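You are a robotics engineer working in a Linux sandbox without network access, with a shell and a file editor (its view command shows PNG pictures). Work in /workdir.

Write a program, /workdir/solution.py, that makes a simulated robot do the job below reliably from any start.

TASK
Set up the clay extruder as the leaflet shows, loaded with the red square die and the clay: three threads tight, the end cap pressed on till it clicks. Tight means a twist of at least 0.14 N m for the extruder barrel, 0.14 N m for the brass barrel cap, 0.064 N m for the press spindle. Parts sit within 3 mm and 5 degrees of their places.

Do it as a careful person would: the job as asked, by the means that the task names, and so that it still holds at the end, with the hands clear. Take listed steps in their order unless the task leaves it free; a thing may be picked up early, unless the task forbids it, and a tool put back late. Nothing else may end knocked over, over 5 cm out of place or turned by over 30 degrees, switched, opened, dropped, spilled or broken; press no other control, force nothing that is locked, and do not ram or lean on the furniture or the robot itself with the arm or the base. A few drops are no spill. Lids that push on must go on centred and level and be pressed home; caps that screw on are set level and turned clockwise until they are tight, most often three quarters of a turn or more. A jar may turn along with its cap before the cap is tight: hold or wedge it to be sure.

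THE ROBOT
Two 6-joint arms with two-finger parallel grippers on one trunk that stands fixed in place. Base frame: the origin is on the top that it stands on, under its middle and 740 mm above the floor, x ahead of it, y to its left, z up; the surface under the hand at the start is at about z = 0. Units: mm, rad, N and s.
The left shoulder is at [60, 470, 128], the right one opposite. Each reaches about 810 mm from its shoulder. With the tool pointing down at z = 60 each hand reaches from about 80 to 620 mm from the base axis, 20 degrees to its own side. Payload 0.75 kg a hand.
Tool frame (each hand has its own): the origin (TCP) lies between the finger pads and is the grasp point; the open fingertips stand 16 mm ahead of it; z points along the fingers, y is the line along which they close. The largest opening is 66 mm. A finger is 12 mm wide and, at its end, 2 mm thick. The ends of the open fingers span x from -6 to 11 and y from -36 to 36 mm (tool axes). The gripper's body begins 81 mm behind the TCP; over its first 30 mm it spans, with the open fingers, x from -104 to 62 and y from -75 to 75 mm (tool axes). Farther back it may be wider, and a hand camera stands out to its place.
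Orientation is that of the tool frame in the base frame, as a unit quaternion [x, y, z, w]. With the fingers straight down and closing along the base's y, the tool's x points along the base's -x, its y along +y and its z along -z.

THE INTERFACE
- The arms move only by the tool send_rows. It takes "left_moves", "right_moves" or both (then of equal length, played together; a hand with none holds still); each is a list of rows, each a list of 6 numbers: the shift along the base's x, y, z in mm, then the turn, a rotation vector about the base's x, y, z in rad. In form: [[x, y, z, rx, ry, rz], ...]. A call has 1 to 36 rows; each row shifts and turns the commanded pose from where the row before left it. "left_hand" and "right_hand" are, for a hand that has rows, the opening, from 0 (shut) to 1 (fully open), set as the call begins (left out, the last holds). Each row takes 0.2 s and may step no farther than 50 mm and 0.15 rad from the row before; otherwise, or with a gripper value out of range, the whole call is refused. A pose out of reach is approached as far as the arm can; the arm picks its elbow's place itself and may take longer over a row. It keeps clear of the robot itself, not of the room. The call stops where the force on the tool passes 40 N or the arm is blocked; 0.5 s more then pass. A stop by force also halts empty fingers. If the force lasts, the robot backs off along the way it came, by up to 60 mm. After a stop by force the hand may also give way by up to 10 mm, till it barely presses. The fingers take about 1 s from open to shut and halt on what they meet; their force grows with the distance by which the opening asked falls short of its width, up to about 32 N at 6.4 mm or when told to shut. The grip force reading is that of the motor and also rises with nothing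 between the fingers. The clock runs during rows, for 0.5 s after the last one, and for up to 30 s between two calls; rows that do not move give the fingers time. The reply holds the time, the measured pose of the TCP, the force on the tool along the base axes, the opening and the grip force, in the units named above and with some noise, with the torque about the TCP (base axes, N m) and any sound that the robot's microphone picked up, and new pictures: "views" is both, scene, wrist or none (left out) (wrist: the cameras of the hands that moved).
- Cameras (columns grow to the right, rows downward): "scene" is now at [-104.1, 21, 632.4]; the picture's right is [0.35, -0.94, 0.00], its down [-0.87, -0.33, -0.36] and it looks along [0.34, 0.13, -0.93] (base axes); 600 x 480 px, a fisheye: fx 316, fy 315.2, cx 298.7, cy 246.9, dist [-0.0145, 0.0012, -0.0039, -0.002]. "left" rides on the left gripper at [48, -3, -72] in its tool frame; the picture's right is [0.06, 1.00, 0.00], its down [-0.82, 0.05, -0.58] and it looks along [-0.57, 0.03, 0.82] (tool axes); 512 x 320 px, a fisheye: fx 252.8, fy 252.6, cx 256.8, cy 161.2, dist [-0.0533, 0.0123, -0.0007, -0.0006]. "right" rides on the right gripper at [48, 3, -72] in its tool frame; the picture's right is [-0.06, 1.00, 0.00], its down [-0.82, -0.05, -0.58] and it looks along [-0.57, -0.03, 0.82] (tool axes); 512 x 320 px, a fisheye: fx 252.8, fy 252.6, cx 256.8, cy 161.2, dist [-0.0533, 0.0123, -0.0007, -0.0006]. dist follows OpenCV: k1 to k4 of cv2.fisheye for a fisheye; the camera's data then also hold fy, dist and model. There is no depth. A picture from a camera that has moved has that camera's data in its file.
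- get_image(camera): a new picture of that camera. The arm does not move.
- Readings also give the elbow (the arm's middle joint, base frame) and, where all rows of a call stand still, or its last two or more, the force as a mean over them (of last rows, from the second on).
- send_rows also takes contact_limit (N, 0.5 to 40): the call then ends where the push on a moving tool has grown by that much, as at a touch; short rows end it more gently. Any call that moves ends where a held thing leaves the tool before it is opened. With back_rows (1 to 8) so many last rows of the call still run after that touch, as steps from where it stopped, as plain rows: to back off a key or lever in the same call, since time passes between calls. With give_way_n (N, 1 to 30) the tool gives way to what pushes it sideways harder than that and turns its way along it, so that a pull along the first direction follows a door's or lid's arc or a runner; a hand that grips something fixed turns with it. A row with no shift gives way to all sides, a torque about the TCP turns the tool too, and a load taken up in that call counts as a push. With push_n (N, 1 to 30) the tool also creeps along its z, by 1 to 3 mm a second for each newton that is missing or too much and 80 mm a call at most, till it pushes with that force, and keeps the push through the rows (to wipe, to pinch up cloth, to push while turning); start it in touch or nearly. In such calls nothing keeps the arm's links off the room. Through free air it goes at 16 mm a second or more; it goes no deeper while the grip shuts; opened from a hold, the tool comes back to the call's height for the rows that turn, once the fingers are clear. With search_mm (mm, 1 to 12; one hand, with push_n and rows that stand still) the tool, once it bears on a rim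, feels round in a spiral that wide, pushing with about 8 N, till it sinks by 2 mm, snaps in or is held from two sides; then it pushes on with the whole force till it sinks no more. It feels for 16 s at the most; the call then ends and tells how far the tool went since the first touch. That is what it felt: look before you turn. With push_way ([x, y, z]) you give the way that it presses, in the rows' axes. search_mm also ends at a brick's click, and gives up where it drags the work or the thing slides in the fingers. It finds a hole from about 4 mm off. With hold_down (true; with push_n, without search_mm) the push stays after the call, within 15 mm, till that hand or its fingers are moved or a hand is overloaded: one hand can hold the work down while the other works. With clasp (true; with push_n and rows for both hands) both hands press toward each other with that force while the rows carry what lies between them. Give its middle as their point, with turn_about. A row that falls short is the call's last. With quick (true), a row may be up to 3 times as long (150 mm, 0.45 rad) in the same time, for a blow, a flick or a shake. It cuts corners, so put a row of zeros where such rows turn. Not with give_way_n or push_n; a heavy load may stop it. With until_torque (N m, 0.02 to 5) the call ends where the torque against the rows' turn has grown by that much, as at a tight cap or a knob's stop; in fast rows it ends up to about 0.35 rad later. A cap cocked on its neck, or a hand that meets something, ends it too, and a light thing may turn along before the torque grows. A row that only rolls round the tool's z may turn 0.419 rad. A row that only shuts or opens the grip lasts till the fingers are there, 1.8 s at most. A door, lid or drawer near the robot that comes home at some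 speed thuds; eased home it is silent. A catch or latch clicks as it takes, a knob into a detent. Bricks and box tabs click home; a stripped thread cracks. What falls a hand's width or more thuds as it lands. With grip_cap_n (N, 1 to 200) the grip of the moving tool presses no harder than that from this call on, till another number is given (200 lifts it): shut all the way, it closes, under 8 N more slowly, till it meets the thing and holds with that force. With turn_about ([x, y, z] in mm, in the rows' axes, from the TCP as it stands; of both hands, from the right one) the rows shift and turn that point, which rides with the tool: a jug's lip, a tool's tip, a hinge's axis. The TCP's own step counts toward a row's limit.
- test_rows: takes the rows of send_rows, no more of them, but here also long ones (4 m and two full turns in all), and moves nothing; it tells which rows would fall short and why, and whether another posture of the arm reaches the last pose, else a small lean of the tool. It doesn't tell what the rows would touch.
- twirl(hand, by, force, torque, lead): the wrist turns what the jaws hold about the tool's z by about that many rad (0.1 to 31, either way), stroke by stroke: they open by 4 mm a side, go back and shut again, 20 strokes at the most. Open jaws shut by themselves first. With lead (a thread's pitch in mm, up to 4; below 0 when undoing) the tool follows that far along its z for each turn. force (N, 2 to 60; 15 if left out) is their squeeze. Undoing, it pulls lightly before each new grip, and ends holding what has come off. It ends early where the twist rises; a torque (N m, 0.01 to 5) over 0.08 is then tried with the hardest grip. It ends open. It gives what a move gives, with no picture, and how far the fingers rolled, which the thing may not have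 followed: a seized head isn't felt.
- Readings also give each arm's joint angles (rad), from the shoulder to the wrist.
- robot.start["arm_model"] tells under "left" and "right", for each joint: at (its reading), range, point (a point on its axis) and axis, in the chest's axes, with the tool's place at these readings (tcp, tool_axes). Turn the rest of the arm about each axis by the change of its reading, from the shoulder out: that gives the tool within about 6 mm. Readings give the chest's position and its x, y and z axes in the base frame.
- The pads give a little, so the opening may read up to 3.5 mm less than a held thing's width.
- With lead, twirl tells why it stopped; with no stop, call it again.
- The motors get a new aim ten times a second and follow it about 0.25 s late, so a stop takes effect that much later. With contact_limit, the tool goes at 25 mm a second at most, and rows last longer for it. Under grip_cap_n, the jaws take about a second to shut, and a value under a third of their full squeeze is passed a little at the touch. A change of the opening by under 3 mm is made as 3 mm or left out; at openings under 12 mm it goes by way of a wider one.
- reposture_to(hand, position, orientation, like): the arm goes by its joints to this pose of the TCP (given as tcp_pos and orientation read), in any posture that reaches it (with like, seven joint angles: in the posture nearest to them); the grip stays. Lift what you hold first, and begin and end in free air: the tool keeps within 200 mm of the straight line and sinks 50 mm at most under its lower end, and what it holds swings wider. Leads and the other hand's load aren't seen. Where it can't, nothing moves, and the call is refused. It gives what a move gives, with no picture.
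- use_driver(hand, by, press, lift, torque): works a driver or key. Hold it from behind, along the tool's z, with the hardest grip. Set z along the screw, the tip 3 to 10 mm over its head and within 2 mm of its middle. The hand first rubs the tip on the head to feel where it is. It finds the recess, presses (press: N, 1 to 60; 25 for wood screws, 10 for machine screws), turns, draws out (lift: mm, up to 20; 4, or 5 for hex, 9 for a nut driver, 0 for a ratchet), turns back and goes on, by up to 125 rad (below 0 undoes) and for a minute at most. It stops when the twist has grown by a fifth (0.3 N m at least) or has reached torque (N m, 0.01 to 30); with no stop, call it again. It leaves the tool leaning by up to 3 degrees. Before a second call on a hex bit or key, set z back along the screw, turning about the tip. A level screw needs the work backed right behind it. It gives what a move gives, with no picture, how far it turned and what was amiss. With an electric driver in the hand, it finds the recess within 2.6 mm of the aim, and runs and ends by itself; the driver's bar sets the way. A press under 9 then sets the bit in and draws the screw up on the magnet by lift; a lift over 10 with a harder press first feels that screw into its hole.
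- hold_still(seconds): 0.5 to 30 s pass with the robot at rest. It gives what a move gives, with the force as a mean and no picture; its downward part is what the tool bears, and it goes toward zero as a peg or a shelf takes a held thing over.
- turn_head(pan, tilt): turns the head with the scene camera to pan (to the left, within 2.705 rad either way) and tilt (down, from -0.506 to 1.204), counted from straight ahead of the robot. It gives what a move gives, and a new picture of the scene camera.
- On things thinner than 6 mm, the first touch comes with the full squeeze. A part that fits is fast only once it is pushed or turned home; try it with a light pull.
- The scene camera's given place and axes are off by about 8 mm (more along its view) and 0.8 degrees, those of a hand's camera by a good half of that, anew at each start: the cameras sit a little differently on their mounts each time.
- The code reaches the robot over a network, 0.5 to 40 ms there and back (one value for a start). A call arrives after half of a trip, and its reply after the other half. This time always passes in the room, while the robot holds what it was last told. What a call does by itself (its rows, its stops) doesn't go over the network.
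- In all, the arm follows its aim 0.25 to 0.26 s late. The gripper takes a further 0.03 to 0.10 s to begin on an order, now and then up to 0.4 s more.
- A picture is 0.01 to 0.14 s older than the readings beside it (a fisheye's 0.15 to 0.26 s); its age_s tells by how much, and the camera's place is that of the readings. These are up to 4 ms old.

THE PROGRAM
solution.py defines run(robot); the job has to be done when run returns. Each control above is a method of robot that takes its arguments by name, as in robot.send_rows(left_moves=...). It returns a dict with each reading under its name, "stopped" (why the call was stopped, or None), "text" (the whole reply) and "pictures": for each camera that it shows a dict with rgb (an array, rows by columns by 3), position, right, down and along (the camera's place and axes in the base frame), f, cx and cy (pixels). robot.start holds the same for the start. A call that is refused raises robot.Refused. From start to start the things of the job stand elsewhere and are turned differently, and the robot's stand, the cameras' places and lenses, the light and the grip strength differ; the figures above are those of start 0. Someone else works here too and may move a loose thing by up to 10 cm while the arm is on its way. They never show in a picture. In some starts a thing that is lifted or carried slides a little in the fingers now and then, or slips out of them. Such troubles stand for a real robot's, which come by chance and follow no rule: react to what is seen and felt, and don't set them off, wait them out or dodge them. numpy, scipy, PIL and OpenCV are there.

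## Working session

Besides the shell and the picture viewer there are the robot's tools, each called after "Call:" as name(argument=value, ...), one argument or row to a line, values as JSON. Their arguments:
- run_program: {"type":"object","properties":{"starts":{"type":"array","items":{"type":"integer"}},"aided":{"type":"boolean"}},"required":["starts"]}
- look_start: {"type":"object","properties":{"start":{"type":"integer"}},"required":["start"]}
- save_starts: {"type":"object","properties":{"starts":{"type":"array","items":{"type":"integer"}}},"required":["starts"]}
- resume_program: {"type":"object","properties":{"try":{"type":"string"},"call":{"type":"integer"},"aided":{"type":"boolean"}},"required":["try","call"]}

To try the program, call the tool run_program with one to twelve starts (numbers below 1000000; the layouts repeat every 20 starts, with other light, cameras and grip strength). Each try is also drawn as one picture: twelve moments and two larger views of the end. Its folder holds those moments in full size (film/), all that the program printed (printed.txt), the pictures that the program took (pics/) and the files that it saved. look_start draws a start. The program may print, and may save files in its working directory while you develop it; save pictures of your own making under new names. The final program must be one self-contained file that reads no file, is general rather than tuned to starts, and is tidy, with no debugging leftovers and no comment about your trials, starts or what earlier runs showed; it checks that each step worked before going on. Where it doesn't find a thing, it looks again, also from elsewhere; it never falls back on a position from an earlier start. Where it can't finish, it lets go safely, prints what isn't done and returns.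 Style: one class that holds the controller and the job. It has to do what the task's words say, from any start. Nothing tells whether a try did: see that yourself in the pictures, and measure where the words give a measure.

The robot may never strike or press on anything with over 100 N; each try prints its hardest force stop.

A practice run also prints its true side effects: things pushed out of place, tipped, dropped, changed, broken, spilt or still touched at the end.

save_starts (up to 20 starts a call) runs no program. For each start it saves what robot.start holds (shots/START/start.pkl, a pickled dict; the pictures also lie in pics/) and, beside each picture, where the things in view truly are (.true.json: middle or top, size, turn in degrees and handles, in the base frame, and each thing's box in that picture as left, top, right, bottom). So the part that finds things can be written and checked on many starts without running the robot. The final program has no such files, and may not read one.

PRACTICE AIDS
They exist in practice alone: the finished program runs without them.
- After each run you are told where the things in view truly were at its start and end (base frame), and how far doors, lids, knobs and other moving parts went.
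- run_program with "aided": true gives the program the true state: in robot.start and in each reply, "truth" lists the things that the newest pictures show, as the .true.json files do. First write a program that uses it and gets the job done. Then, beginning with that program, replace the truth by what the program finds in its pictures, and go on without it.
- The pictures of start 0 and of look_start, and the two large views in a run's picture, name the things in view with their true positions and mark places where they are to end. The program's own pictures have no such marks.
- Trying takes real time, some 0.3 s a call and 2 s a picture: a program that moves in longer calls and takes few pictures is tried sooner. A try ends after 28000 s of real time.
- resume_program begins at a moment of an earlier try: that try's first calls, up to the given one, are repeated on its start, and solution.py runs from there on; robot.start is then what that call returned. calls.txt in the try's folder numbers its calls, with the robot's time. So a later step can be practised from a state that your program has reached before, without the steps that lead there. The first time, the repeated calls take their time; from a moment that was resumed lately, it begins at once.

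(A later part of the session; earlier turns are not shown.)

Call:
run_program(
  starts=[200,201,202,203,204,205,206,207,208,209,210,211],
)

```text
start 200: the program ran to its end; ended at 1083 s after 568 calls; force stops 0; side effects: none; picture: runs/040_start200/film.png
truly, at the start (base frame, mm): catch tray middle [354.0, 218.0, 9.0], turned -155.0 degrees; square die middle [488.0, 328.0, 9.0], turned -71.0 degrees; terracotta clay roll middle [33.0, 147.0, 25.0], turned 127.0 degrees; piston middle [124.0, 51.0, 16.0], turned -53.0 degrees; hand wheel middle [221.0, -119.0, 7.0], turned -129.0 degrees; extruder barrel middle [344.0, 399.0, 44.0], turned 6.0 degrees; brass barrel cap middle [275.0, 95.0, 18.0], turned 75.0 degrees; press spindle middle [322.0, -168.0, 51.0], turned -82.0 degrees; end cap middle [205.0, -241.0, 8.0], turned 87.0 degrees; round die middle [250.0, 180.0, 9.0], turned -90.0 degrees; spindle block middle [322.0, -168.0, 16.0], turned -82.0 degrees; triangle die middle [250.0, 320.0, 9.0], turned -90.0 degrees; leaflet middle [610.0, 28.0, 133.0], turned -93.0 degrees
truly, at the end (base frame, mm): catch tray middle [320.0, -21.0, 17.0], turned -90.0 degrees; hand wheel middle [350.0, -20.0, 235.0], turned -108.0 degrees; extruder barrel middle [350.0, -20.0, 104.0], turned -10.0 degrees; brass barrel cap middle [350.0, -20.0, 157.0], turned 110.0 degrees; press spindle middle [350.0, -20.0, 207.0], turned -52.0 degrees; end cap middle [350.0, -20.0, 250.0], turned 97.0 degrees; triangle die middle [250.0, 320.0, 9.0], turned -90.0 degrees; spindle block middle [322.0, -168.0, 16.0], turned -82.0 degrees; round die middle [250.0, 180.0, 9.0], turned -90.0 degrees
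The extruder is set up.

start 201: the program ran to its end; ended at 655 s after 268 calls; force stops 0; side effects: none; picture: runs/040_start201/film.png
truly, at the start (base frame, mm): catch tray middle [144.0, 117.0, 9.0], turned 73.0 degrees; square die middle [208.0, -134.0, 9.0], turned -69.0 degrees; terracotta clay roll middle [415.0, 202.0, 25.0], turned -61.0 degrees; piston middle [442.0, 137.0, 16.0], turned 45.0 degrees; hand wheel middle [484.0, -289.0, 7.0], turned 161.0 degrees; extruder barrel middle [341.0, 272.0, 44.0], turned 76.0 degrees; brass barrel cap middle [147.0, -333.0, 18.0], turned 125.0 degrees; press spindle middle [445.0, -102.0, 51.0], turned -84.0 degrees; end cap middle [126.0, -131.0, 8.0], turned -121.0 degrees; round die middle [250.0, 180.0, 9.0], turned -90.0 degrees; spindle block middle [445.0, -102.0, 16.0], turned -84.0 degrees; leaflet middle [626.0, 91.0, 133.0], turned -91.0 degrees; triangle die middle [250.0, 320.0, 9.0], turned -90.0 degrees
truly, at the end (base frame, mm): catch tray middle [320.0, -21.0, 17.0], turned 90.0 degrees; square die middle [349.0, -20.0, 69.0], turned -90.0 degrees; terracotta clay roll middle [415.0, 202.0, 25.0], turned -61.0 degrees; piston middle [442.0, 137.0, 16.0], turned 45.0 degrees; hand wheel middle [484.0, -289.0, 7.0], turned 161.0 degrees; extruder barrel middle [145.0, 350.0, 26.0], turned 134.0 degrees; brass barrel cap middle [147.0, -333.0, 18.0], turned 125.0 degrees; press spindle middle [445.0, -102.0, 51.0], turned -84.0 degrees; end cap middle [126.0, -131.0, 8.0], turned -121.0 degrees; triangle die middle [251.0, 332.0, 9.0], turned -96.0 degrees; round die middle [239.0, 167.0, 9.0], turned -86.0 degrees; spindle block middle [445.0, -102.0, 16.0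], turned -84.0 degrees
Setback: the left arm was stopped: stopped in row 7 (left hand): the held thing left the tool; the commanded pose is now the measured one.
Setback: the barrel cannot be gripped where it stands.
Setback: the barrel cannot be gripped where it stands.
Setback: the barrel cannot be gripped where it stands.
Setback: the barrel cannot be gripped where it stands.
Setback: the barrel cannot be gripped where it stands.
Setback: the barrel cannot be gripped where it stands.
Setback: the barrel cannot be gripped where it stands.
Setback: the barrel cannot be gripped where it stands.
Setback: the barrel cannot be gripped where it stands.
Setback: the barrel is not where it seemed to be.
Setback: the barrel is not where it seemed to be.
Setback: the barrel is not where it seemed to be.
Setback: the barrel cannot be gripped where it stands.
Not done: barrel, clay, piston, cap, spindle, wheel, end cap.

start 202: the program ran to its end; ended at 1591 s after 741 calls; force stops 0; side effects: none; picture: runs/040_start202/film.png
truly, at the start (base frame, mm): catch tray middle [206.0, -172.0, 9.0], turned -8.0 degrees; square die middle [271.0, 28.0, 9.0], turned 152.0 degrees; terracotta clay roll middle [454.0, 225.0, 25.0], turned 162.0 degrees; piston middle [68.0, -163.0, 16.0], turned -148.0 degrees; hand wheel middle [335.0, -472.0, 7.0], turned 95.0 degrees; extruder barrel middle [322.0, 112.0, 44.0], turned -39.0 degrees; brass barrel cap middle [343.0, -271.0, 18.0], turned 112.0 degrees; press spindle middle [308.0, -178.0, 51.0], turned -67.0 degrees; end cap middle [482.0, -386.0, 8.0], turned -137.0 degrees; triangle die middle [250.0, 270.0, 9.0], turned -90.0 degrees; celadon glaze jar middle [710.0, 430.0, 43.0], turned -110.0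 degrees; spindle block middle [308.0, -178.0, 16.0], turned -67.0 degrees; round die middle [250.0, 130.0, 9.0], turned -90.0 degrees
truly, at the end (base frame, mm): catch tray middle [320.0, -69.0, 17.0], turned -90.0 degrees; hand wheel middle [335.0, -472.0, 7.0], turned 95.0 degrees; extruder barrel middle [350.0, -70.0, 104.0], turned 12.0 degrees; brass barrel cap middle [350.0, -70.0, 157.0], turned -145.0 degrees; press spindle middle [350.0, -70.0, 218.0], turned -94.0 degrees; end cap middle [482.0, -386.0, 8.0], turned -137.0 degrees; triangle die middle [250.0, 270.0, 9.0], turned -90.0 degrees; spindle block middle [307.0, -178.0, 16.0], turned -67.0 degrees; round die middle [250.0, 130.0, 9.0], turned -90.0 degrees
Setback: the piston is not where it was.
Setback: the spindle does not go in.
Setback: the right arm was stopped: stopped in row 3 (right hand): the held thing left the tool; the commanded pose is now the measured one.
Setback: the spindle is not in its block.
Setback: the spindle cannot be gripped where it stands.
Setback: the spindle is not where it seemed to be.
Setback: the spindle is not where it seemed to be.
Setback: the spindle is not where it seemed to be.
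Setback: the spindle is not where it seemed to be.
Setback: the spindle is not where it seemed to be.
Setback: the spindle is not where it seemed to be.
Setback: the spindle is not where it seemed to be.
Setback: the spindle is not where it seemed to be.
Setback: the spindle is not where it seemed to be.
Not done: spindle, wheel, end cap.

start 203: the program ran to its end; ended at 1099 s after 571 calls; force stops 0; side effects: none; picture: runs/040_start203/film.png
truly, at the start (base frame, mm): catch tray middle [188.0, 175.0, 9.0], turned 18.0 degrees; square die middle [391.0, 212.0, 9.0], turned -61.0 degrees; terracotta clay roll middle [454.0, 61.0, 25.0], turned 78.0 degrees; piston middle [169.0, -59.0, 16.0], turned 50.0 degrees; hand wheel middle [490.0, -275.0, 7.0], turned -99.0 degrees; extruder barrel middle [455.0, 408.0, 44.0], turned 38.0 degrees; brass barrel cap middle [141.0, -322.0, 18.0], turned -40.0 degrees; press spindle middle [400.0, -35.0, 51.0], turned -120.0 degrees; end cap middle [436.0, -165.0, 8.0], turned -2.0 degrees; spindle block middle [400.0, -35.0, 16.0], turned -120.0 degrees; round die middle [250.0, 280.0, 9.0], turned -90.0 degrees; leaflet middle [639.0, 128.0, 133.0], turned -88.0 degrees; triangle die middle [250.0, 420.0, 9.0], turned -90.0 degrees
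truly, at the end (base frame, mm): catch tray middle [320.0, 80.0, 17.0], turned 90.0 degrees; hand wheel middle [350.0, 80.0, 235.0], turned -44.0 degrees; extruder barrel middle [350.0, 80.0, 104.0], turned 78.0 degrees; brass barrel cap middle [350.0, 80.0, 157.0], turned 69.0 degrees; press spindle middle [350.0, 80.0, 207.0], turned -36.0 degrees; end cap middle [350.0, 80.0, 250.0], turned 63.0 degrees; triangle die middle [250.0, 420.0, 9.0], turned -90.0 degrees; round die middle [250.0, 280.0, 9.0], turned -90.0 degrees; spindle block middle [400.0, -36.0, 16.0], turned -119.0 degrees
Setback: the clay is not where it was.
The extruder is set up.

start 204: the program ran to its end; ended at 1221 s after 682 calls; force stops 0; side effects: none; picture: runs/040_start204/film.png
truly, at the start (base frame, mm): catch tray middle [285.0, 173.0, 9.0], turned 17.0 degrees; square die middle [377.0, 193.0, 9.0], turned -54.0 degrees; terracotta clay roll middle [459.0, 300.0, 25.0], turned 59.0 degrees; piston middle [407.0, 96.0, 16.0], turned 14.0 degrees; hand wheel middle [350.0, -329.0, 7.0], turned -8.0 degrees; extruder barrel middle [43.0, 106.0, 44.0], turned 166.0 degrees; brass barrel cap middle [134.0, -65.0, 18.0], turned 89.0 degrees; press spindle middle [250.0, -147.0, 51.0], turned -109.0 degrees; end cap middle [114.0, -291.0, 8.0], turned 61.0 degrees; spindle block middle [250.0, -147.0, 16.0], turned -109.0 degrees; round die middle [200.0, 180.0, 9.0], turned -90.0 degrees; leaflet middle [608.0, 5.0, 133.0], turned -88.0 degrees; triangle die middle [200.0, 320.0, 9.0], turned -90.0 degrees
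truly, at the end (base frame, mm): catch tray middle [270.0, -21.0, 17.0], turned 90.0 degrees; hand wheel middle [300.0, -20.0, 235.0], turned -8.0 degrees; extruder barrel middle [300.0, -20.0, 104.0], turned -120.0 degrees; brass barrel cap middle [300.0, -20.0, 157.0], turned 119.0 degrees; press spindle middle [300.0, -20.0, 207.0], turned -67.0 degrees; end cap middle [300.0, -20.0, 250.0], turned 89.0 degrees; triangle die middle [200.0, 320.0, 9.0], turned -90.0 degrees; spindle block middle [249.0, -148.0, 16.0], turned -109.0 degrees; round die middle [200.0, 180.0, 9.0], turned -90.0 degrees; celadon glaze jar middle [660.0, 480.0, 43.0], turned -110.0 degrees
Setback: the spindle does not go in.
Setback: the spindle does not go in.
Setback: the spindle does not go in.
Setback: the spindle does not go in.
The extruder is set up.

start 205: the program ran to its end; ended at 1150 s after 618 calls; force stops 0; side effects: none; picture: runs/040_start205/film.png
truly, at the start (base frame, mm): catch tray middle [397.0, 242.0, 9.0], turned -27.0 degrees; square die middle [171.0, -46.0, 9.0], turned 99.0 degrees; terracotta clay roll middle [341.0, 54.0, 25.0], turned 77.0 degrees; piston middle [233.0, -316.0, 16.0], turned 40.0 degrees; hand wheel middle [274.0, -409.0, 7.0], turned -162.0 degrees; extruder barrel middle [442.0, -84.0, 44.0], turned 119.0 degrees; brass barrel cap middle [156.0, -170.0, 18.0], turned -123.0 degrees; press spindle middle [337.0, -193.0, 51.0], turned -64.0 degrees; end cap middle [456.0, 47.0, 8.0], turned -168.0 degrees; spindle block middle [337.0, -193.0, 16.0], turned -64.0 degrees; round die middle [250.0, 130.0, 9.0], turned -90.0 degrees; triangle die middle [250.0, 270.0, 9.0], turned -90.0 degrees; leaflet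 middle [626.0, 39.0, 133.0], turned -99.0 degrees
truly, at the end (base frame, mm): catch tray middle [320.0, -71.0, 17.0], turned 90.0 degrees; hand wheel middle [350.0, -70.0, 235.0], turned -125.0 degrees; extruder barrel middle [350.0, -70.0, 104.0], turned -151.0 degrees; brass barrel cap middle [350.0, -70.0, 157.0], turned -62.0 degrees; press spindle middle [350.0, -70.0, 207.0], turned -10.0 degrees; end cap middle [350.0, -70.0, 250.0], turned 141.0 degrees; triangle die middle [250.0, 270.0, 9.0], turned -90.0 degrees; spindle block middle [337.0, -193.0, 16.0], turned -64.0 degrees; round die middle [250.0, 130.0, 9.0], turned -90.0 degrees; celadon glaze jar middle [710.0, 430.0, 43.0], turned -110.0 degrees
Setback: the right arm was stopped: stopped in row 6 (right hand): the held thing left the tool; the commanded pose is now the measured one.
Setback: the right arm was stopped: stopped in row 7 (right hand): the held thing left the tool; the commanded pose is now the measured one.
The extruder is set up.

start 206: the program ran to its end; ended at 1115 s after 564 calls; force stops 0; side effects: none; picture: runs/040_start206/film.png
truly, at the start (base frame, mm): catch tray middle [339.0, 213.0, 9.0], turned 167.0 degrees; square die middle [193.0, 384.0, 9.0], turned 63.0 degrees; terracotta clay roll middle [237.0, 296.0, 25.0], turned -158.0 degrees; piston middle [95.0, -214.0, 16.0], turned -163.0 degrees; hand wheel middle [199.0, -371.0, 7.0], turned 172.0 degrees; extruder barrel middle [400.0, 18.0, 44.0], turned -86.0 degrees; brass barrel cap middle [235.0, 105.0, 18.0], turned -162.0 degrees; press spindle middle [237.0, -160.0, 51.0], turned -93.0 degrees; end cap middle [230.0, -242.0, 8.0], turned -150.0 degrees; spindle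 block middle [237.0, -160.0, 16.0], turned -93.0 degrees; leaflet middle [554.0, 16.0, 133.0], turned -92.0 degrees; round die middle [150.0, 180.0, 9.0], turned -90.0 degrees; triangle die middle [150.0, 320.0, 9.0], turned -90.0 degrees
truly, at the end (base frame, mm): catch tray middle [220.0, -21.0, 17.0], turned 90.0 degrees; hand wheel middle [250.0, -20.0, 235.0], turned -161.0 degrees; extruder barrel middle [250.0, -20.0, 104.0], turned -42.0 degrees; brass barrel cap middle [250.0, -20.0, 157.0], turned -125.0 degrees; press spindle middle [250.0, -20.0, 207.0], turned -32.0 degrees; end cap middle [250.0, -20.0, 250.0], turned -135.0 degrees; triangle die middle [150.0, 320.0, 9.0], turned -90.0 degrees; spindle block middle [237.0, -161.0, 16.0], turned -93.0 degrees; round die middle [150.0, 180.0, 9.0], turned -90.0 degrees; celadon glaze jar middle [610.0, 480.0, 43.0], turned -110.0 degrees
Setback: the tray is not where it was.
Setback: the spindle does not go in.
The extruder is set up.

start 207: the program ran to its end; ended at 1128 s after 596 calls; force stops 0; side effects: none; picture: runs/040_start207/film.png
truly, at the start (base frame, mm): catch tray middle [174.0, 62.0, 9.0], turned -178.0 degrees; square die middle [403.0, 356.0, 9.0], turned 36.0 degrees; terracotta clay roll middle [397.0, 125.0, 25.0], turned -157.0 degrees; piston middle [186.0, -129.0, 16.0], turned -165.0 degrees; hand wheel middle [456.0, -395.0, 7.0], turned 28.0 degrees; extruder barrel middle [314.0, 100.0, 44.0], turned -104.0 degrees; brass barrel cap middle [59.0, -165.0, 18.0], turned -163.0 degrees; press spindle middle [396.0, -166.0, 51.0], turned -88.0 degrees; end cap middle [288.0, -199.0, 8.0], turned -21.0 degrees; round die middle [250.0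, 180.0, 9.0], turned -90.0 degrees; spindle block middle [396.0, -166.0, 16.0], turned -88.0 degrees; leaflet middle [584.0, -104.0, 133.0], turned -86.0 degrees; triangle die middle [250.0, 320.0, 9.0], turned -90.0 degrees
truly, at the end (base frame, mm): catch tray middle [320.0, -20.0, 17.0], turned -90.0 degrees; terracotta clay roll middle [350.0, -19.0, 103.0], turned -173.0 degrees; piston middle [350.0, -20.0, 144.0], turned 179.0 degrees; hand wheel middle [350.0, -20.0, 235.0], turned 73.0 degrees; extruder barrel middle [350.0, -20.0, 104.0], turned -74.0 degrees; brass barrel cap middle [350.0, -20.0, 157.0], turned -154.0 degrees; press spindle middle [350.0, -20.0, 207.0], turned -46.0 degrees; end cap middle [350.0, -20.0, 250.0], turned -38.0 degrees; triangle die middle [250.0, 320.0, 9.0], turned -90.0 degrees; round die middle [250.0, 180.0, 9.0], turned -90.0 degrees; spindle block middle [395.0, -167.0, 16.0], turned -87.0 degrees; leaflet middle [584.0, -104.0, 133.0], turned -86.0 degrees
Setback: the die does not go in.
The extruder is set up.

start 208: the program ran to its end; ended at 1065 s after 538 calls; force stops 0; side effects: none; picture: runs/040_start208/film.png
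truly, at the start (base frame, mm): catch tray middle [271.0, 225.0, 9.0], turned -16.0 degrees; square die middle [112.0, 350.0, 9.0], turned -125.0 degrees; terracotta clay roll middle [34.0, 114.0, 25.0], turned -25.0 degrees; piston middle [107.0, 203.0, 16.0], turned -167.0 degrees; hand wheel middle [117.0, -265.0, 7.0], turned 73.0 degrees; extruder barrel middle [308.0, 449.0, 44.0], turned -176.0 degrees; brass barrel cap middle [347.0, -136.0, 18.0], turned 127.0 degrees; press spindle middle [231.0, -104.0, 51.0], turned -90.0 degrees; end cap middle [51.0, -104.0, 8.0], turned -13.0 degrees; spindle block middle [231.0, -104.0, 16.0], turned -90.0 degrees; leaflet middle [526.0, 94.0, 133.0], turned -86.0 degrees; round die middle [150.0, 280.0, 9.0], turned -90.0 degrees; triangle die middle [150.0, 420.0, 9.0], turned -90.0 degrees
truly, at the end (base frame, mm): catch tray middle [220.0, 79.0, 17.0], turned 90.0 degrees; hand wheel middle [250.0, 80.0, 235.0], turned 147.0 degrees; extruder barrel middle [250.0, 80.0, 104.0], turned -164.0 degrees; brass barrel cap middle [250.0, 80.0, 157.0], turned 169.0 degrees; press spindle middle [250.0, 80.0, 207.0], turned -27.0 degrees; end cap middle [250.0, 80.0, 250.0], turned 30.0 degrees; triangle die middle [150.0, 420.0, 9.0], turned -90.0 degrees; round die middle [150.0, 280.0, 9.0], turned -90.0 degrees; leaflet middle [526.0, 94.0, 133.0], turned -86.0 degrees; spindle block middle [231.0, -103.0, 16.0], turned -90.0 degrees; celadon glaze jar middle [610.0, 580.0, 43.0], turned -110.0 degrees
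Setback: the clay is not where it was.
The extruder is set up.

start 209: the program ran to its end; ended at 1202 s after 607 calls; force stops 0; side effects: none; picture: runs/040_start209/film.png
truly, at the start (base frame, mm): catch tray middle [359.0, 196.0, 9.0], turned -113.0 degrees; square die middle [255.0, 424.0, 9.0], turned 168.0 degrees; terracotta clay roll middle [114.0, 295.0, 25.0], turned 95.0 degrees; piston middle [136.0, 184.0, 16.0], turned 70.0 degrees; hand wheel middle [335.0, -240.0, 7.0], turned 127.0 degrees; extruder barrel middle [405.0, -74.0, 44.0], turned 157.0 degrees; brass barrel cap middle [112.0, 46.0, 18.0], turned 95.0 degrees; press spindle middle [237.0, -155.0, 51.0], turned -110.0 degrees; end cap middle [232.0, -228.0, 8.0], turned -55.0 degrees; spindle block middle [237.0, -155.0, 16.0], turned -110.0 degrees; round die middle [200.0, 230.0, 9.0], turned -90.0 degrees; leaflet middle [577.0, -66.0, 133.0], turned -93.0 degrees; triangle die middle [200.0, 370.0, 9.0], turned -90.0 degrees
truly, at the end (base frame, mm): catch tray middle [270.0, 29.0, 17.0], turned -90.0 degrees; hand wheel middle [300.0, 30.0, 235.0], turned -130.0 degrees; extruder barrel middle [300.0, 30.0, 104.0], turned -145.0 degrees; brass barrel cap middle [300.0, 30.0, 157.0], turned -177.0 degrees; press spindle middle [300.0, 30.0, 207.0], turned -71.0 degrees; end cap middle [300.0, 30.0, 250.0], turned -20.0 degrees; triangle die middle [200.0, 370.0, 9.0], turned -90.0 degrees; round die middle [200.0, 230.0, 9.0], turned -90.0 degrees; spindle block middle [236.0, -156.0, 16.0], turned -111.0 degrees; celadon glaze jar middle [660.0, 530.0, 43.0], turned -110.0 degrees
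The extruder is set up.

start 210: the program ran to its end; ended at 1090 s after 564 calls; force stops 0; side effects: none; picture: runs/040_start210/film.png
truly, at the start (base frame, mm): catch tray middle [433.0, -44.0, 9.0], turned 164.0 degrees; square die middle [160.0, 245.0, 9.0], turned -97.0 degrees; terracotta clay roll middle [437.0, 242.0, 25.0], turned 41.0 degrees; piston middle [452.0, 115.0, 16.0], turned 172.0 degrees; hand wheel middle [118.0, -123.0, 7.0], turned 128.0 degrees; extruder barrel middle [298.0, 159.0, 44.0], turned -73.0 degrees; brass barrel cap middle [415.0, -299.0, 18.0], turned 70.0 degrees; press spindle middle [290.0, -155.0, 51.0], turned -77.0 degrees; end cap middle [167.0, -21.0, 8.0], turned -100.0 degrees; spindle block middle [290.0, -155.0, 16.0], turned -77.0 degrees; round die middle [250.0, 230.0, 9.0], turned -90.0 degrees; triangle die middle [250.0, 370.0, 9.0], turned -90.0 degrees; leaflet middle [662.0, 25.0, 133.0], turned -89.0 degrees
truly, at the end (base frame, mm): catch tray middle [320.0, 30.0, 17.0], turned 90.0 degrees; hand wheel middle [350.0, 30.0, 235.0], turned 157.0 degrees; extruder barrel middle [350.0, 30.0, 104.0], turned -3.0 degrees; brass barrel cap middle [350.0, 30.0, 157.0], turned 126.0 degrees; press spindle middle [350.0, 30.0, 207.0], turned -21.0 degrees; end cap middle [350.0, 30.0, 250.0], turned -94.0 degrees; triangle die middle [250.0, 370.0, 9.0], turned -90.0 degrees; round die middle [250.0, 230.0, 9.0], turned -90.0 degrees; spindle block middle [290.0, -155.0, 16.0], turned -77.0 degrees
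The extruder is set up.

start 211: the program ran to its end; ended at 1182 s after 595 calls; force stops 0; side effects: none; picture: runs/040_start211/film.png
truly, at the start (base frame, mm): catch tray middle [353.0, 241.0, 9.0], turned 28.0 degrees; square die middle [-24.0, 240.0, 9.0], turned 99.0 degrees; terracotta clay roll middle [246.0, 207.0, 25.0], turned 28.0 degrees; piston middle [104.0, -8.0, 16.0], turned -1.0 degrees; hand wheel middle [253.0, -281.0, 7.0], turned 177.0 degrees; extruder barrel middle [363.0, 75.0, 44.0], turned 175.0 degrees; brass barrel cap middle [97.0, -231.0, 18.0], turned -121.0 degrees; press spindle middle [302.0, -98.0, 51.0], turned -102.0 degrees; end cap middle [278.0, -12.0, 8.0], turned 173.0 degrees; spindle block middle [302.0, -98.0, 16.0], turned -102.0 degrees; leaflet middle [530.0, 61.0, 133.0], turned -88.0 degrees; round die middle [150.0, 280.0, 9.0], turned -90.0 degrees; triangle die middle [150.0, 420.0, 9.0], turned -90.0 degrees
truly, at the end (base frame, mm): catch tray middle [220.0, 79.0, 17.0], turned 90.0 degrees; hand wheel middle [250.0, 80.0, 235.0], turned -124.0 degrees; extruder barrel middle [250.0, 80.0, 104.0], turned -122.0 degrees; brass barrel cap middle [250.0, 80.0, 157.0], turned -40.0 degrees; press spindle middle [250.0, 80.0, 207.0], turned -50.0 degrees; end cap middle [250.0, 80.0, 250.0], turned 171.0 degrees; triangle die middle [150.0, 420.0, 9.0], turned -90.0 degrees; round die middle [150.0, 280.0, 9.0], turned -90.0 degrees; spindle block middle [302.0, -97.0, 16.0], turned -102.0 degrees; celadon glaze jar middle [610.0, 580.0, 43.0], turned -110.0 degrees; leaflet middle [530.0, 61.0, 133.0], turned -88.0 degrees
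Setback: the left arm has no free way.
The extruder is set up.
```

View /workdir/runs/040_start201/film.png

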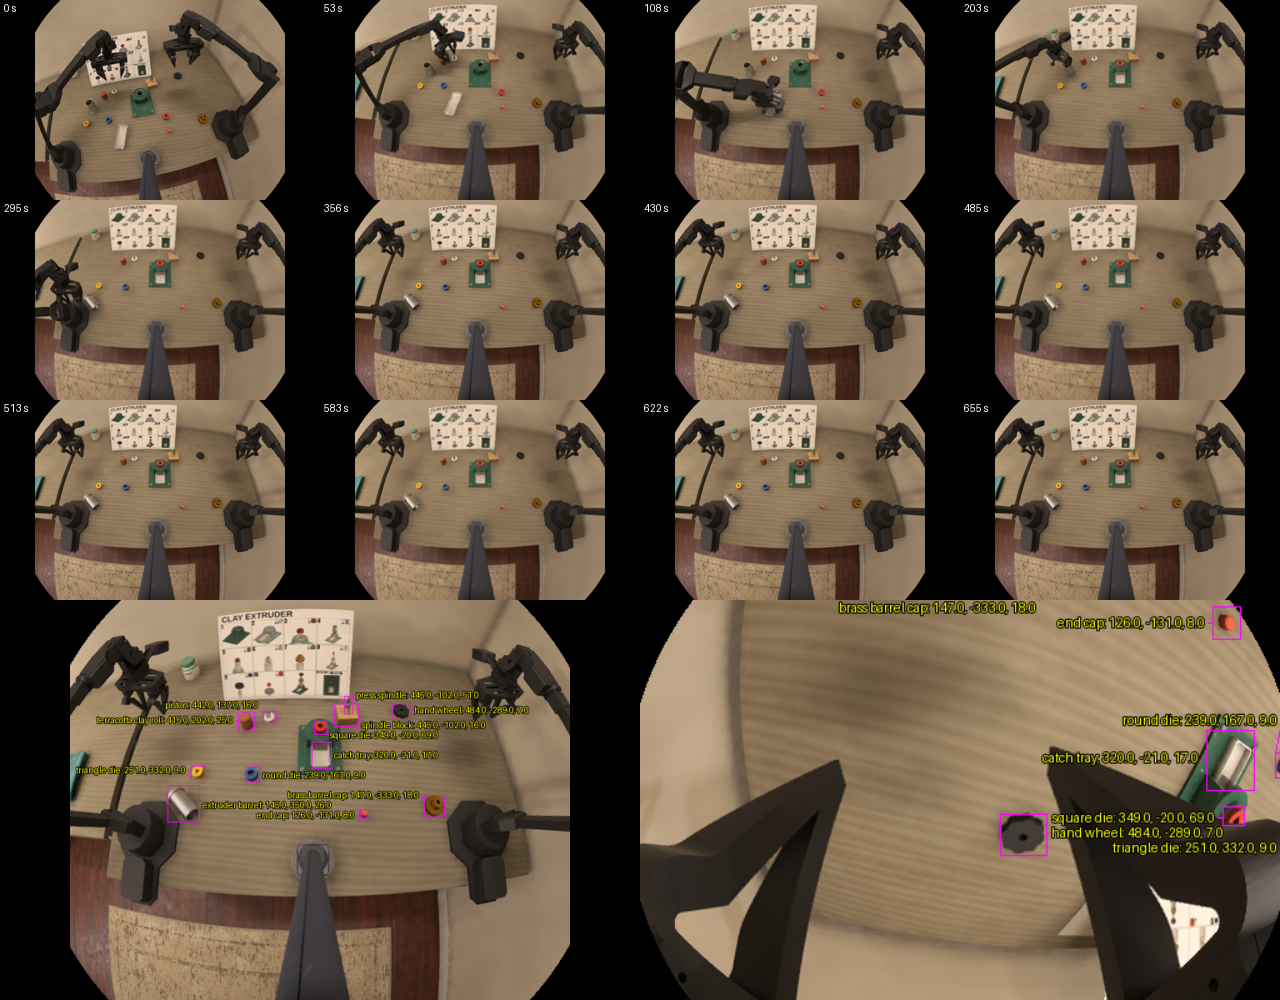

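```bash
cd /workdir/work; cp ../solution.py final_v2.py; ls ../runs/040_start202 ../runs/040_start202/film; sed -n '470,476p' ../runs/040_start202/calls.txt | cut -c1-300
```

```text
../runs/040_start202:
calls.txt
film
film.png
pics
printed.txt
solution.py

../runs/040_start202/film:
00_0s.png
01_260s.png
02_839s.png
03_955s.png
04_1120s.png
05_1174s.png
06_1246s.png
07_1316s.png
08_1329s.png
09_1465s.png
10_1577s.png
11_1591s.png
470 921.2 s send_rows
471 922.0 s send_rows
472 923.4 s turn_head
473 923.4 s get_image
474 928.5 s turn_head
475 928.5 s get_image
476 933.0 s send_rows
```

View /workdir/runs/040_start202/film.png

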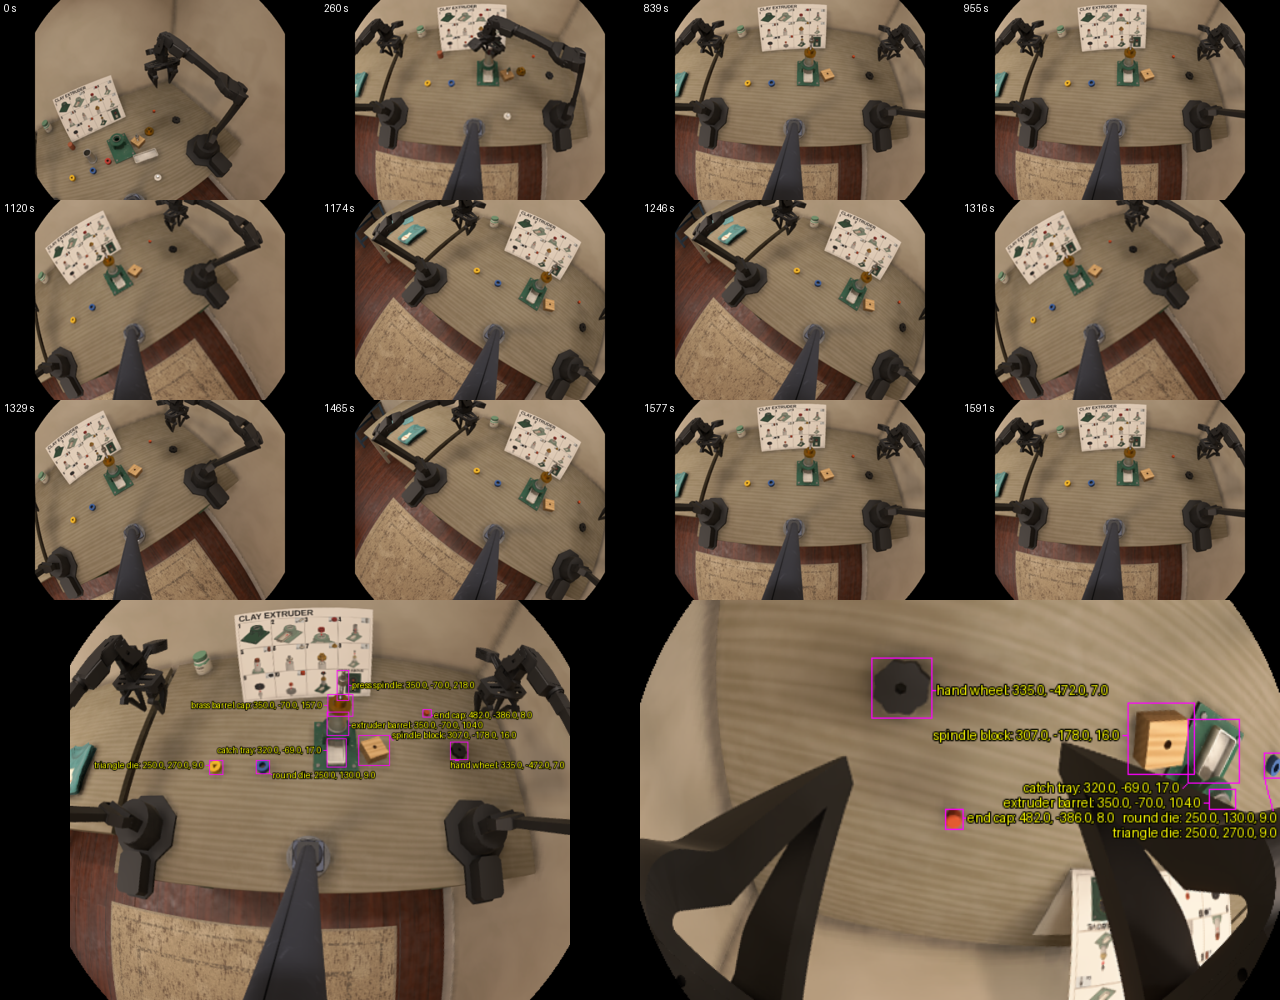

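```bash
cd /workdir/work; for r in 033 034 035 036 037 039; do grep -h "SETBACK" ../runs/${r}_start*/log.txt 2>/dev/null | sed -E 's/^\[[0-9]+\] SETBACK +//; s/ <.*//; s/; the commanded.*//; s/the (left|right) arm was stopped: stopped in row [0-9]+ \((left|right) hand\)//' ; done | sort | uniq -c | sort -rn | head -20; grep -h "LOWER spindle" ../runs/03[679]_start*/log.txt | sed -E 's/ F\[.*grip [0-9.]+//' | cut -c1-120
```

```text
    103 dropped on purpose
     26 the spindle cannot be gripped where it stands
     16 the spindle is not in its block
     16 the barrel cannot be gripped where it stands
     15 the spindle is not where it seemed to be
     13 the wheel is not where it was
     13 : the held thing left the tool
     11 the die is not where it was
     11 the barrel is not where it seemed to be
     10 the tray cannot be gripped where it stands
     10 the piston is not where it seemed to be
     10 the end cap cannot be gripped where it stands
      9 the right arm has no free way
      7 the clay cannot be gripped where it stands
      5 the die is not seen in the fingers
      4 the tray is not seen on the extruder
      4 the piston is not where it was
      4 the end cap does not go in
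      4 the cap is not where it was
      3 the spindle is not where it was
[366] LOWER spindle True 4 [  0.8   0.7 173.3] lean 1 ([350.0, -70.0, 219.0], -49.0, 0, [174.0, 263.0])
[491] LOWER spindle True 10 [  0.5   0.3 174.5] lean 0 ([350.0, -20.0, 219.0], -45.0, 0, [174.0, 263.0])
[477] LOWER spindle True 6 [  0.5  -0.5 175. ] lean 0 ([300.0, 30.0, 219.0], -70.0, 0, [174.0, 263.0])
[395] LOWER spindle True 3 [  0.1  -0.1 174.2] lean 0 ([250.0, 80.0, 219.0], -40.0, 0, [174.0, 263.0])
[450] LOWER spindle True 10 [ -0.1  -0.1 173.9] lean 0 ([250.0, 80.0, 219.0], -25.0, 0, [174.0, 263.0])
[381] LOWER spindle True 8 [ -0.6  -0.3 175. ] lean 0 ([300.0, 80.0, 219.0], -72.0, 0, [174.0, 263.0])
[455] LOWER spindle True 4 [ -0.2  -0.  174.5] lean 0 ([350.0, 80.0, 219.0], -44.0, 0, [174.0, 263.0])
[366] LOWER spindle True 3 [  0.   -0.4 174.6] lean 0 ([300.0, 30.0, 219.0], -48.0, 0, [174.0, 263.0])
[478] LOWER spindle True 6 [  0.7   0.  174.6] lean 1 ([350.0, -20.0, 219.0], -73.0, 0, [174.0, 263.0])
[423] LOWER spindle True 10 [  0.2  -0.2 174.3] lean 0 ([350.0, 80.0, 219.0], -39.0, 0, [174.0, 263.0])
[374] LOWER spindle True 3 [ -0.2   0.1 174.6] lean 0 ([350.0, 80.0, 219.0], -49.0, 0, [174.0, 263.0])
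[452] LOWER spindle True 9 [ -0.3  -0.2 174.4] lean 0 ([350.0, 30.0, 219.0], -86.0, 0, [174.0, 263.0])
[442] LOWER spindle True 3 [  0.6   0.3 174.8] lean 1 ([350.0, -20.0, 219.0], -51.0, 0, [174.0, 263.0])
[405] LOWER spindle True 4 [  0.1   0.4 174.3] lean 0 ([350.0, -20.0, 219.0], -33.0, 0, [174.0, 263.0])
[373] LOWER spindle True 4 [  0.8  -0.1 174.5] lean 1 ([350.0, -70.0, 219.0], -7.0, 0, [174.0, 263.0])
[529] LOWER spindle False 5 [  2.7  -0.  175.7] lean 0 ([353.0, 80.0, 220.0], -81.0, 0, [175.0, 264.0])
[543] LOWER spindle True 3 [ -0.5   0.1 174.8] lean 0 ([350.0, 80.0, 219.0], -80.0, 0, [174.0, 263.0])
[453] LOWER spindle True 10 [  0.6  -0.6 174.4] lean 0 ([300.0, -20.0, 219.0], -69.0, 0, [174.0, 263.0])
[597] LOWER spindle True 6 [  0.7  -0.1 174.3] lean 0 ([350.0, -70.0, 219.0], -7.0, 0, [174.0, 263.0])
[392] LOWER spindle True 3 [  0.4   0.1 174.5] lean 0 ([250.0, -20.0, 219.0], -25.0, 0, [174.0, 263.0])
[399] LOWER spindle False 9 [  0.3  -2.8 174.4] lean 3 ([350.0, -20.0, 219.0], -47.0, 0, [174.0, 263.0])
[412] LOWER spindle True 3 [  0.7   0.5 173.8] lean 1 ([350.0, -20.0, 219.0], -46.0, 0, [174.0, 263.0])
[383] LOWER spindle True 7 [ -0.3   0.2 174.7] lean 0 ([250.0, 80.0, 219.0], -21.0, 0, [174.0, 263.0])
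[439] LOWER spindle True 3 [ -0.1  -0.1 174.3] lean 0 ([300.0, 30.0, 219.0], -69.0, 0, [174.0, 263.0])
[406] LOWER spindle True 3 [  0.6  -0.2 173.9] lean 0 ([350.0, 30.0, 219.0], -22.0, 0, [174.0, 263.0])
[402] LOWER spindle True 3 [  0.2  -0.1 174.4] lean 1 ([250.0, 80.0, 219.0], -36.0, 0, [174.0, 263.0])
[757] LOWER spindle True 8 [ -34.5 -110.1    5.1] lean 0 ([315.0, -180.0, 51.0], -57.0, 2, [6.0, 96.0])
[792] LOWER spindle True 9 [  1.    0.1 174.6] lean 0 ([350.0, -70.0, 219.0], 56.0, 0, [174.0, 263.0])
[711] LOWER spindle False 1 [-162.8 -215.3    5.2] lean 84 ([176.0, -92.0, 10.0], -166.0, 84, [-8.0, 28.0])
[789] LOWER spindle True 7 [  48.  -115.2    5.5] lean 0 ([398.0, -36.0, 51.0], -164.0, 5, [5.0, 96.0])
[826] LOWER spindle False 10 [ -2.2  -0.1 175.7] lean 2 ([351.0, 80.0, 219.0], -74.0, 2, [174.0, 264.0])
[846] LOWER spindle True 10 [  48.8 -112.6    7.1] lean 1 ([399.0, -32.0, 50.0], -76.0, 2, [6.0, 95.0])
[880] LOWER spindle True 3 [ -0.3   0.2 174.4] lean 0 ([350.0, 80.0, 219.0], 10.0, 0, [174.0, 263.0])
[809] LOWER spindle True 5 [  0.5   0.7 173.7] lean 3 ([350.0, -70.0, 219.0], 110.0, 0, [174.0, 263.0])
```

```bash
cd /workdir/work; cat t_right.py t_rec.py; cat src/10_shapes.py | sed -n 1,137p | grep -n "^def \|\"\"\"" | head -50
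```

```text
from off import *
import job
rng=np.random.default_rng(0)
job.JOINT_RANGE[:,3]=(-float(sys.argv[1]),float(sys.argv[1]))
for name in sys.argv[2].split(','):
  name=name.replace('_',' ')
  for tip in FALLS[name].leans:
    out=[]; t0=time.time()
    for k in range(int(sys.argv[3])):
        j=make([0,3,5,11,12,6,9,14][k%8]); j.leaflet=standing(650,0) if j.leaflet is None else j.leaflet
        for n in ORDER:
            w=j.places.pop(n)
            if n==name: break
            j.fitted[n]=standing(*resting(n)[:2,3],STEPS[n].seat)
        while True:
            p=j.stand[:3,3]+np.r_[rng.normal(0,1,2)*(100,150),0]-(50,0,0)
            if min(distance(s,apply(inv(w),p+4*UP)) for s,w in j.obstacles(j.arms[0]))>KINDS[name].height/2+10 and p[0]<480: break
        w=standing(*p[:2],0,rng.uniform(0,TURN))@tipped(name,tip); j.places[name]=w
        w=j.handiest(name,w) if tip>3 else w; j.places[name]=w; pl=j.plan(name,j.arms)
        if pl.arm is None: out.append('--'); continue
        out.append('%.0f(%.0f>%.0f)'%(pl.cost,np.degrees(np.pi-tip_of(w@pl.grasp)),np.degrees(np.pi-tip_of(tipped(name,pl.lean)@pl.grasp))))
    print(name,round(np.degrees(tip)),' '.join(out),'%.0fs'%(time.time()-t0),flush=True)
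from off import *
import job,glob,re
# recognise() on dumped hand views
def view_of(f,j):
    d=pickle.load(open(f,'rb')); h,w=d['rgb'].shape[:2]
    v=make_view(dict(rgb=d['rgb'],f=d['focal'][0],fy=d['focal'][1],cx=d['middle'][0],cy=d['middle'][1],dist=d['bend'],right=[1,0,0],down=[0,1,0],along=[0,0,1],position=[0,0,0]))
    v.mask=np.unpackbits(d['mask'])[:h*w].reshape(h,w).copy(); v.eye=Record(state=np.zeros(6),cov=np.diag([.7,.7,.7,.004,.004,.004])**2); v.camera=lambda s:d['cam']@twist(s); v.rgb=d['rgb']; return v
C=[('033_start0',70,'barrel',(413,294),93),('033_start0',92,'barrel',(413,294),93),('033_start6',343,'barrel',(318,93),93),('033_start6',100,'cap',(284,123),180),('033_start6',133,'cap',(411,263),180),('033_start0',283,'cap',(330,220),121),('033_start6',167,'cap',(382,-176),121),('033_start0',303,'cap',(222,148),0),('033_start0',361,'spindle',(437,-109),84),('033_start6',242,'spindle',(470,-254),84),('033_start8',106,'die',(152,239),90),('033_start8',132,'die',(138,-52),0),('033_start0',118,'barrel',(131,-140),0),('033_start6',69,'clay',(275,175),0),('033_start6',69,'spindle',(330,120),None),('033_start0',92,'spindle',(440,230),None),('033_start0',92,'cap',(440,230),None),('033_start0',92,'end cap',(440,230),None)]
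rng=np.random.default_rng(1)
for folder,n,name,m,tip in C[int(sys.argv[1])::2]:
    j=make(0); j.places={}; j.stand=None
    v=view_of(f'/workdir/runs/{folder}/f{n:04d}_1.pkl',j); rs=[]; reg=j.register
    j.register=lambda *a:(rs.append(reg(*a)),rs[-1])[1]
    t0=time.time(); w=j.recognise(v,name,np.r_[m,0]+rng.normal(0,9,3)); rs.sort(key=lambda r:-r.found-r.merit)
    key=lambda r:(round(np.degrees(tip_of(r.pose))/30),round(np.cos(yaw_of(r.pose)-yaw_of(rs[0].pose))))
    alt=[r for r in rs if key(r)!=key(rs[0])][:1]
    print(folder[4:],n,name,tip,'|',*['%s tip %.0f yaw %.0f f%.2f m%.2f |'%(apply(r.pose,KINDS[name].height/2*UP)[:2]-m,np.degrees(tip_of(r.pose)),np.degrees(yaw_of(r.pose)),r.found,r.merit) for r in rs[:1]+alt],'%.0fs'%(time.time()-t0),flush=True)
3:def tube(outer, low, high, inner=0.0):
7:def bevelled(radius, high, bevel, low=0.0):
8:    """A cylinder with bevelled edges, as two tubes."""
12:def prism(corners, low, high, sharp=True):
16:def box(x0, x1, y0, y1, low, high):
20:def mark(corners, height):
21:    """A closed line on a level face, such as the edge of a hole."""
25:def ngon(count, radius, phase=0.0, middle=(0, 0)):
30:def rounded(half_length, half_width, radius):
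31:    """The corners of an oblong whose own corners are rounded."""
37:def lifted(solids, height, yaw=0.0):
45:def outline(solids, eye, step):
46:    """Points along the edges and contours that the eye may see, with their directions."""
81:def sides(corners):
82:    """Outward normals and offsets of a polygon's sides."""
88:def hidden(solids, points, eye):
89:    """Tells for each point whether a solid lies between it and the eye."""
116:def distance(solids, points):
117:    """How far each point lies outside the solids; tubes count as full."""
133:def room(things, points):
134:    """How far each point lies from the nearest of some things, which are pairs of solids and their pose."""
```

```bash
cd /workdir/work; for d in ../runs/03[679]_start*; do s=$(grep "INSPECT spindle" $d/log.txt | tail -1 | sed -E 's/.*INSPECT spindle \[[^]]*\] \[ *([-0-9.]+) +([-0-9.]+) +([-0-9.]+) *\] truth \(\[[^]]*\], ([-0-9.]+).*/\3 \4/'); w=$(grep "INSPECT wheel" $d/log.txt | tail -1 | sed -E 's/.*INSPECT wheel \[[^]]*\] \[ *([-0-9.]+) +([-0-9.]+) +([-0-9.]+) *\] truth \(\[[^]]*\], ([-0-9.]+).*/\3 \4/'); l=$(grep "LOWER wheel" $d/log.txt | tail -1 | awk '{print $5}'); e=$(grep "INSPECT end cap" $d/log.txt | wc -l); echo "${d##*/} $s $w $l" | awk 'NF>=5{d=($5-$3+3630)%60-30; print $1, "true diff",d,"seen",$4,"calls",$6}'; done
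```

```text
036_start122 true diff 2 seen 0.2 calls 11
036_start127 true diff 4 seen -0.3 calls 10
036_start129 true diff 0 seen -15.8 calls 11
036_start131 true diff 0 seen -0.5 calls 4
036_start132 true diff 0 seen -0.1 calls 4
036_start133 true diff 3 seen 0.2 calls 7
036_start134 true diff 0 seen 0.2 calls 12
036_start135 true diff 2 seen -0.2 calls 4
036_start136 true diff 1 seen -15.4 calls 4
036_start137 true diff 0 seen -0.1 calls 5
036_start138 true diff -1 seen -0.9 calls 7
036_start139 true diff -4 seen -0.5 calls 8
037_start140 true diff -5 seen -0.4 calls 4
037_start141 true diff -3 seen -15.3 calls 6
037_start142 true diff 2 seen 0.7 calls 4
037_start143 true diff -2 seen 0.6 calls 4
037_start144 true diff 1 seen 14.6 calls 5
037_start145 true diff 2 seen 0.3 calls 8
037_start146 true diff 1 seen -0.2 calls 9
037_start147 true diff 1 seen 15.2 calls 4
037_start148 true diff 2 seen -0.1 calls 7
037_start149 true diff -1 seen -0.2 calls 5
037_start150 true diff -1 seen -0.2 calls 4
037_start151 true diff -1 seen -0.9 calls 4
039_start162 true diff -1 seen -0.2 calls 8
039_start163 true diff -1 seen 30. calls 11
039_start165 true diff -2 seen 15.5 calls 4
```

```bash
cd /workdir/runs; ls 037_start140 | grep -v "^[of][0-9]\|^ck_"; ls 037_start140/film | head -3; cat 037_start140/printed.txt | cut -c1-300; ls 037_start140/pics | tail -4; ls 040_start211/pics | tail -40 | grep png | tr '\n' ' '; sed -n 1,137p ../work/src/10_shapes.py | sed -n 40,137p
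```

```text
calls.txt
film
film.png
log.txt
pics
printed.txt
solution.py
00_0s.png
01_26s.png
02_76s.png
The extruder is set up.
638_right.json
638_right.png
646_right.json
646_right.png
560_right.png 567_right.png 569_right.png 571_right.png 576_right.png 592_right.png 600_scene.png 601_scene.png 602_scene.png 603_scene.png 604_scene.png 605_scene.png 609_right.png 613_right.png 621_right.png 623_right.png 625_right.png 626_right.png 638_right.png 645_right.png         if solid.kind != 'tube':
            solid.corners = solid.corners @ about(2, yaw)[:2, :2].T
    return result


def outline(solids, eye, step):
    """Points along the edges and contours that the eye may see, with their directions."""
    points, ways = [], []

    def shares(length):
        count = max(2, int(length / step))
        return (np.arange(count) + 0.5) / count

    def line(start, end):
        way = np.subtract(end, start)
        if norm(way) > 0.5:
            share = shares(norm(way))
            points.append(start + share[:, None] * way)
            ways.append(np.tile(way / norm(way), (len(share), 1)))

    for solid in solids:
        heights = {solid.low, solid.high}
        if solid.kind == 'tube':
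            for radius in {solid.inner, solid.outer} - {0}:
                angles = shares(TURN * radius) * TURN
                for z in heights:
                    points.append(np.c_[radius * np.cos(angles), radius * np.sin(angles), np.full(len(angles), z)])
                    ways.append(np.c_[-np.sin(angles), np.cos(angles), 0 * angles])
            half = np.arccos(solid.outer / max(norm(eye[:2]), solid.outer))
            for angle in np.arctan2(eye[1], eye[0]) + np.array([-half, half]):
                foot = solid.outer * np.array([np.cos(angle), np.sin(angle)])
                line(np.r_[foot, solid.low], np.r_[foot, solid.high])
        else:
            for start, end in zip(solid.corners, np.roll(solid.corners, -1, 0)):
                if solid.sharp:
                    line(np.r_[start, solid.low], np.r_[start, solid.high])
                for z in heights:
                    line(np.r_[start, z], np.r_[end, z])
    return np.vstack(points), np.vstack(ways)


def sides(corners):
    """Outward normals and offsets of a polygon's sides."""
    along = np.roll(corners, -1, 0) - corners
    normals = np.c_[along[:, 1], -along[:, 0]] / norm(along, axis=1)[:, None]
    return normals, (corners * normals).sum(1)


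def hidden(solids, points, eye):
    """Tells for each point whether a solid lies between it and the eye."""
    ray = eye - points
    length = norm(ray, axis=1)
    ray = ray / length[:, None] + 1e-9
    result = np.zeros(len(points), bool)
    for solid in solids:
        if solid.kind == 'mark':
            continue
        ends = (np.array([[solid.low + 0.02], [solid.high - 0.02]]) - points[:, 2]) / ray[:, 2]
        first, last = np.maximum(ends.min(0), 0), np.minimum(ends.max(0), length)
        if solid.kind == 'tube':
            flat = (ray[:, :2] ** 2).sum(1)
            nearest = -(points[:, :2] * ray[:, :2]).sum(1) / flat
            inside = 0
            for radius, sign in ((solid.outer - 0.05, 1), (solid.inner + 0.05, -1)):
                half = np.sqrt(np.maximum(nearest ** 2 + (radius ** 2 - (points[:, :2] ** 2).sum(1)) / flat, 0))
                inside += sign * np.maximum(np.minimum(last, nearest + half) - np.maximum(first, nearest - half), 0)
        else:
            normals, offsets = sides(solid.corners)
            rate = ray[:, :2] @ normals.T + 1e-12
            cross = (offsets - 0.05 - points[:, :2] @ normals.T) / rate
            inside = (np.minimum(last, np.where(rate > 0, cross, np.inf).min(1))
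                      - np.maximum(first, np.where(rate < 0, cross, -np.inf).max(1)))
        result |= inside > 0.3
    return result


def distance(solids, points):
    """How far each point lies outside the solids; tubes count as full."""
    result = np.full(points.shape[:-1], np.inf)
    for solid in solids:
        if solid.kind == 'mark':
            continue
        if solid.kind == 'tube':
            level = np.hypot(points[..., 0], points[..., 1]) - solid.outer
        else:
            normals, offsets = sides(solid.corners)
            level = (points[..., :2] @ normals.T - offsets).max(-1)
        upright = np.maximum(solid.low - points[..., 2], points[..., 2] - solid.high)
        outside = np.hypot(np.maximum(level, 0), np.maximum(upright, 0))
        result = np.minimum(result, outside + np.minimum(np.maximum(level, upright), 0))
    return result


def room(things, points):
    """How far each point lies from the nearest of some things, which are pairs of solids and their pose."""
    return np.min([distance(solids, apply(inv(where), points)) for solids, where in things], 0)
```

```bash
cd /workdir/runs/040_start211/pics; ls *_right.png | tail -20 | tr '\n' ' '; cd /workdir/work; python - <<'E'
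import cv2,glob,numpy as np
fs=sorted(glob.glob('/workdir/runs/040_start211/pics/*_right.png'))[-18:]
ims=[]
for f in fs[:12]:
    im=cv2.imread(f); im=(255*(im/255.)**.6).astype(np.uint8)[60:300,130:390].copy(); im=cv2.resize(im,None,fx=1.25,fy=1.25); cv2.putText(im,f[-13:-4],(4,14),0,.5,(0,255,255),1); ims.append(im)
cv2.imwrite('a.png',np.vstack([np.hstack(ims[i:i+4]) for i in range(0,12,4)]))
E
```

```text
345_right.png 347_right.png 348_right.png 360_right.png 439_right.png 556_right.png 560_right.png 567_right.png 569_right.png 571_right.png 576_right.png 592_right.png 609_right.png 613_right.png 621_right.png 623_right.png 625_right.png 626_right.png 638_right.png 645_right.png 
```

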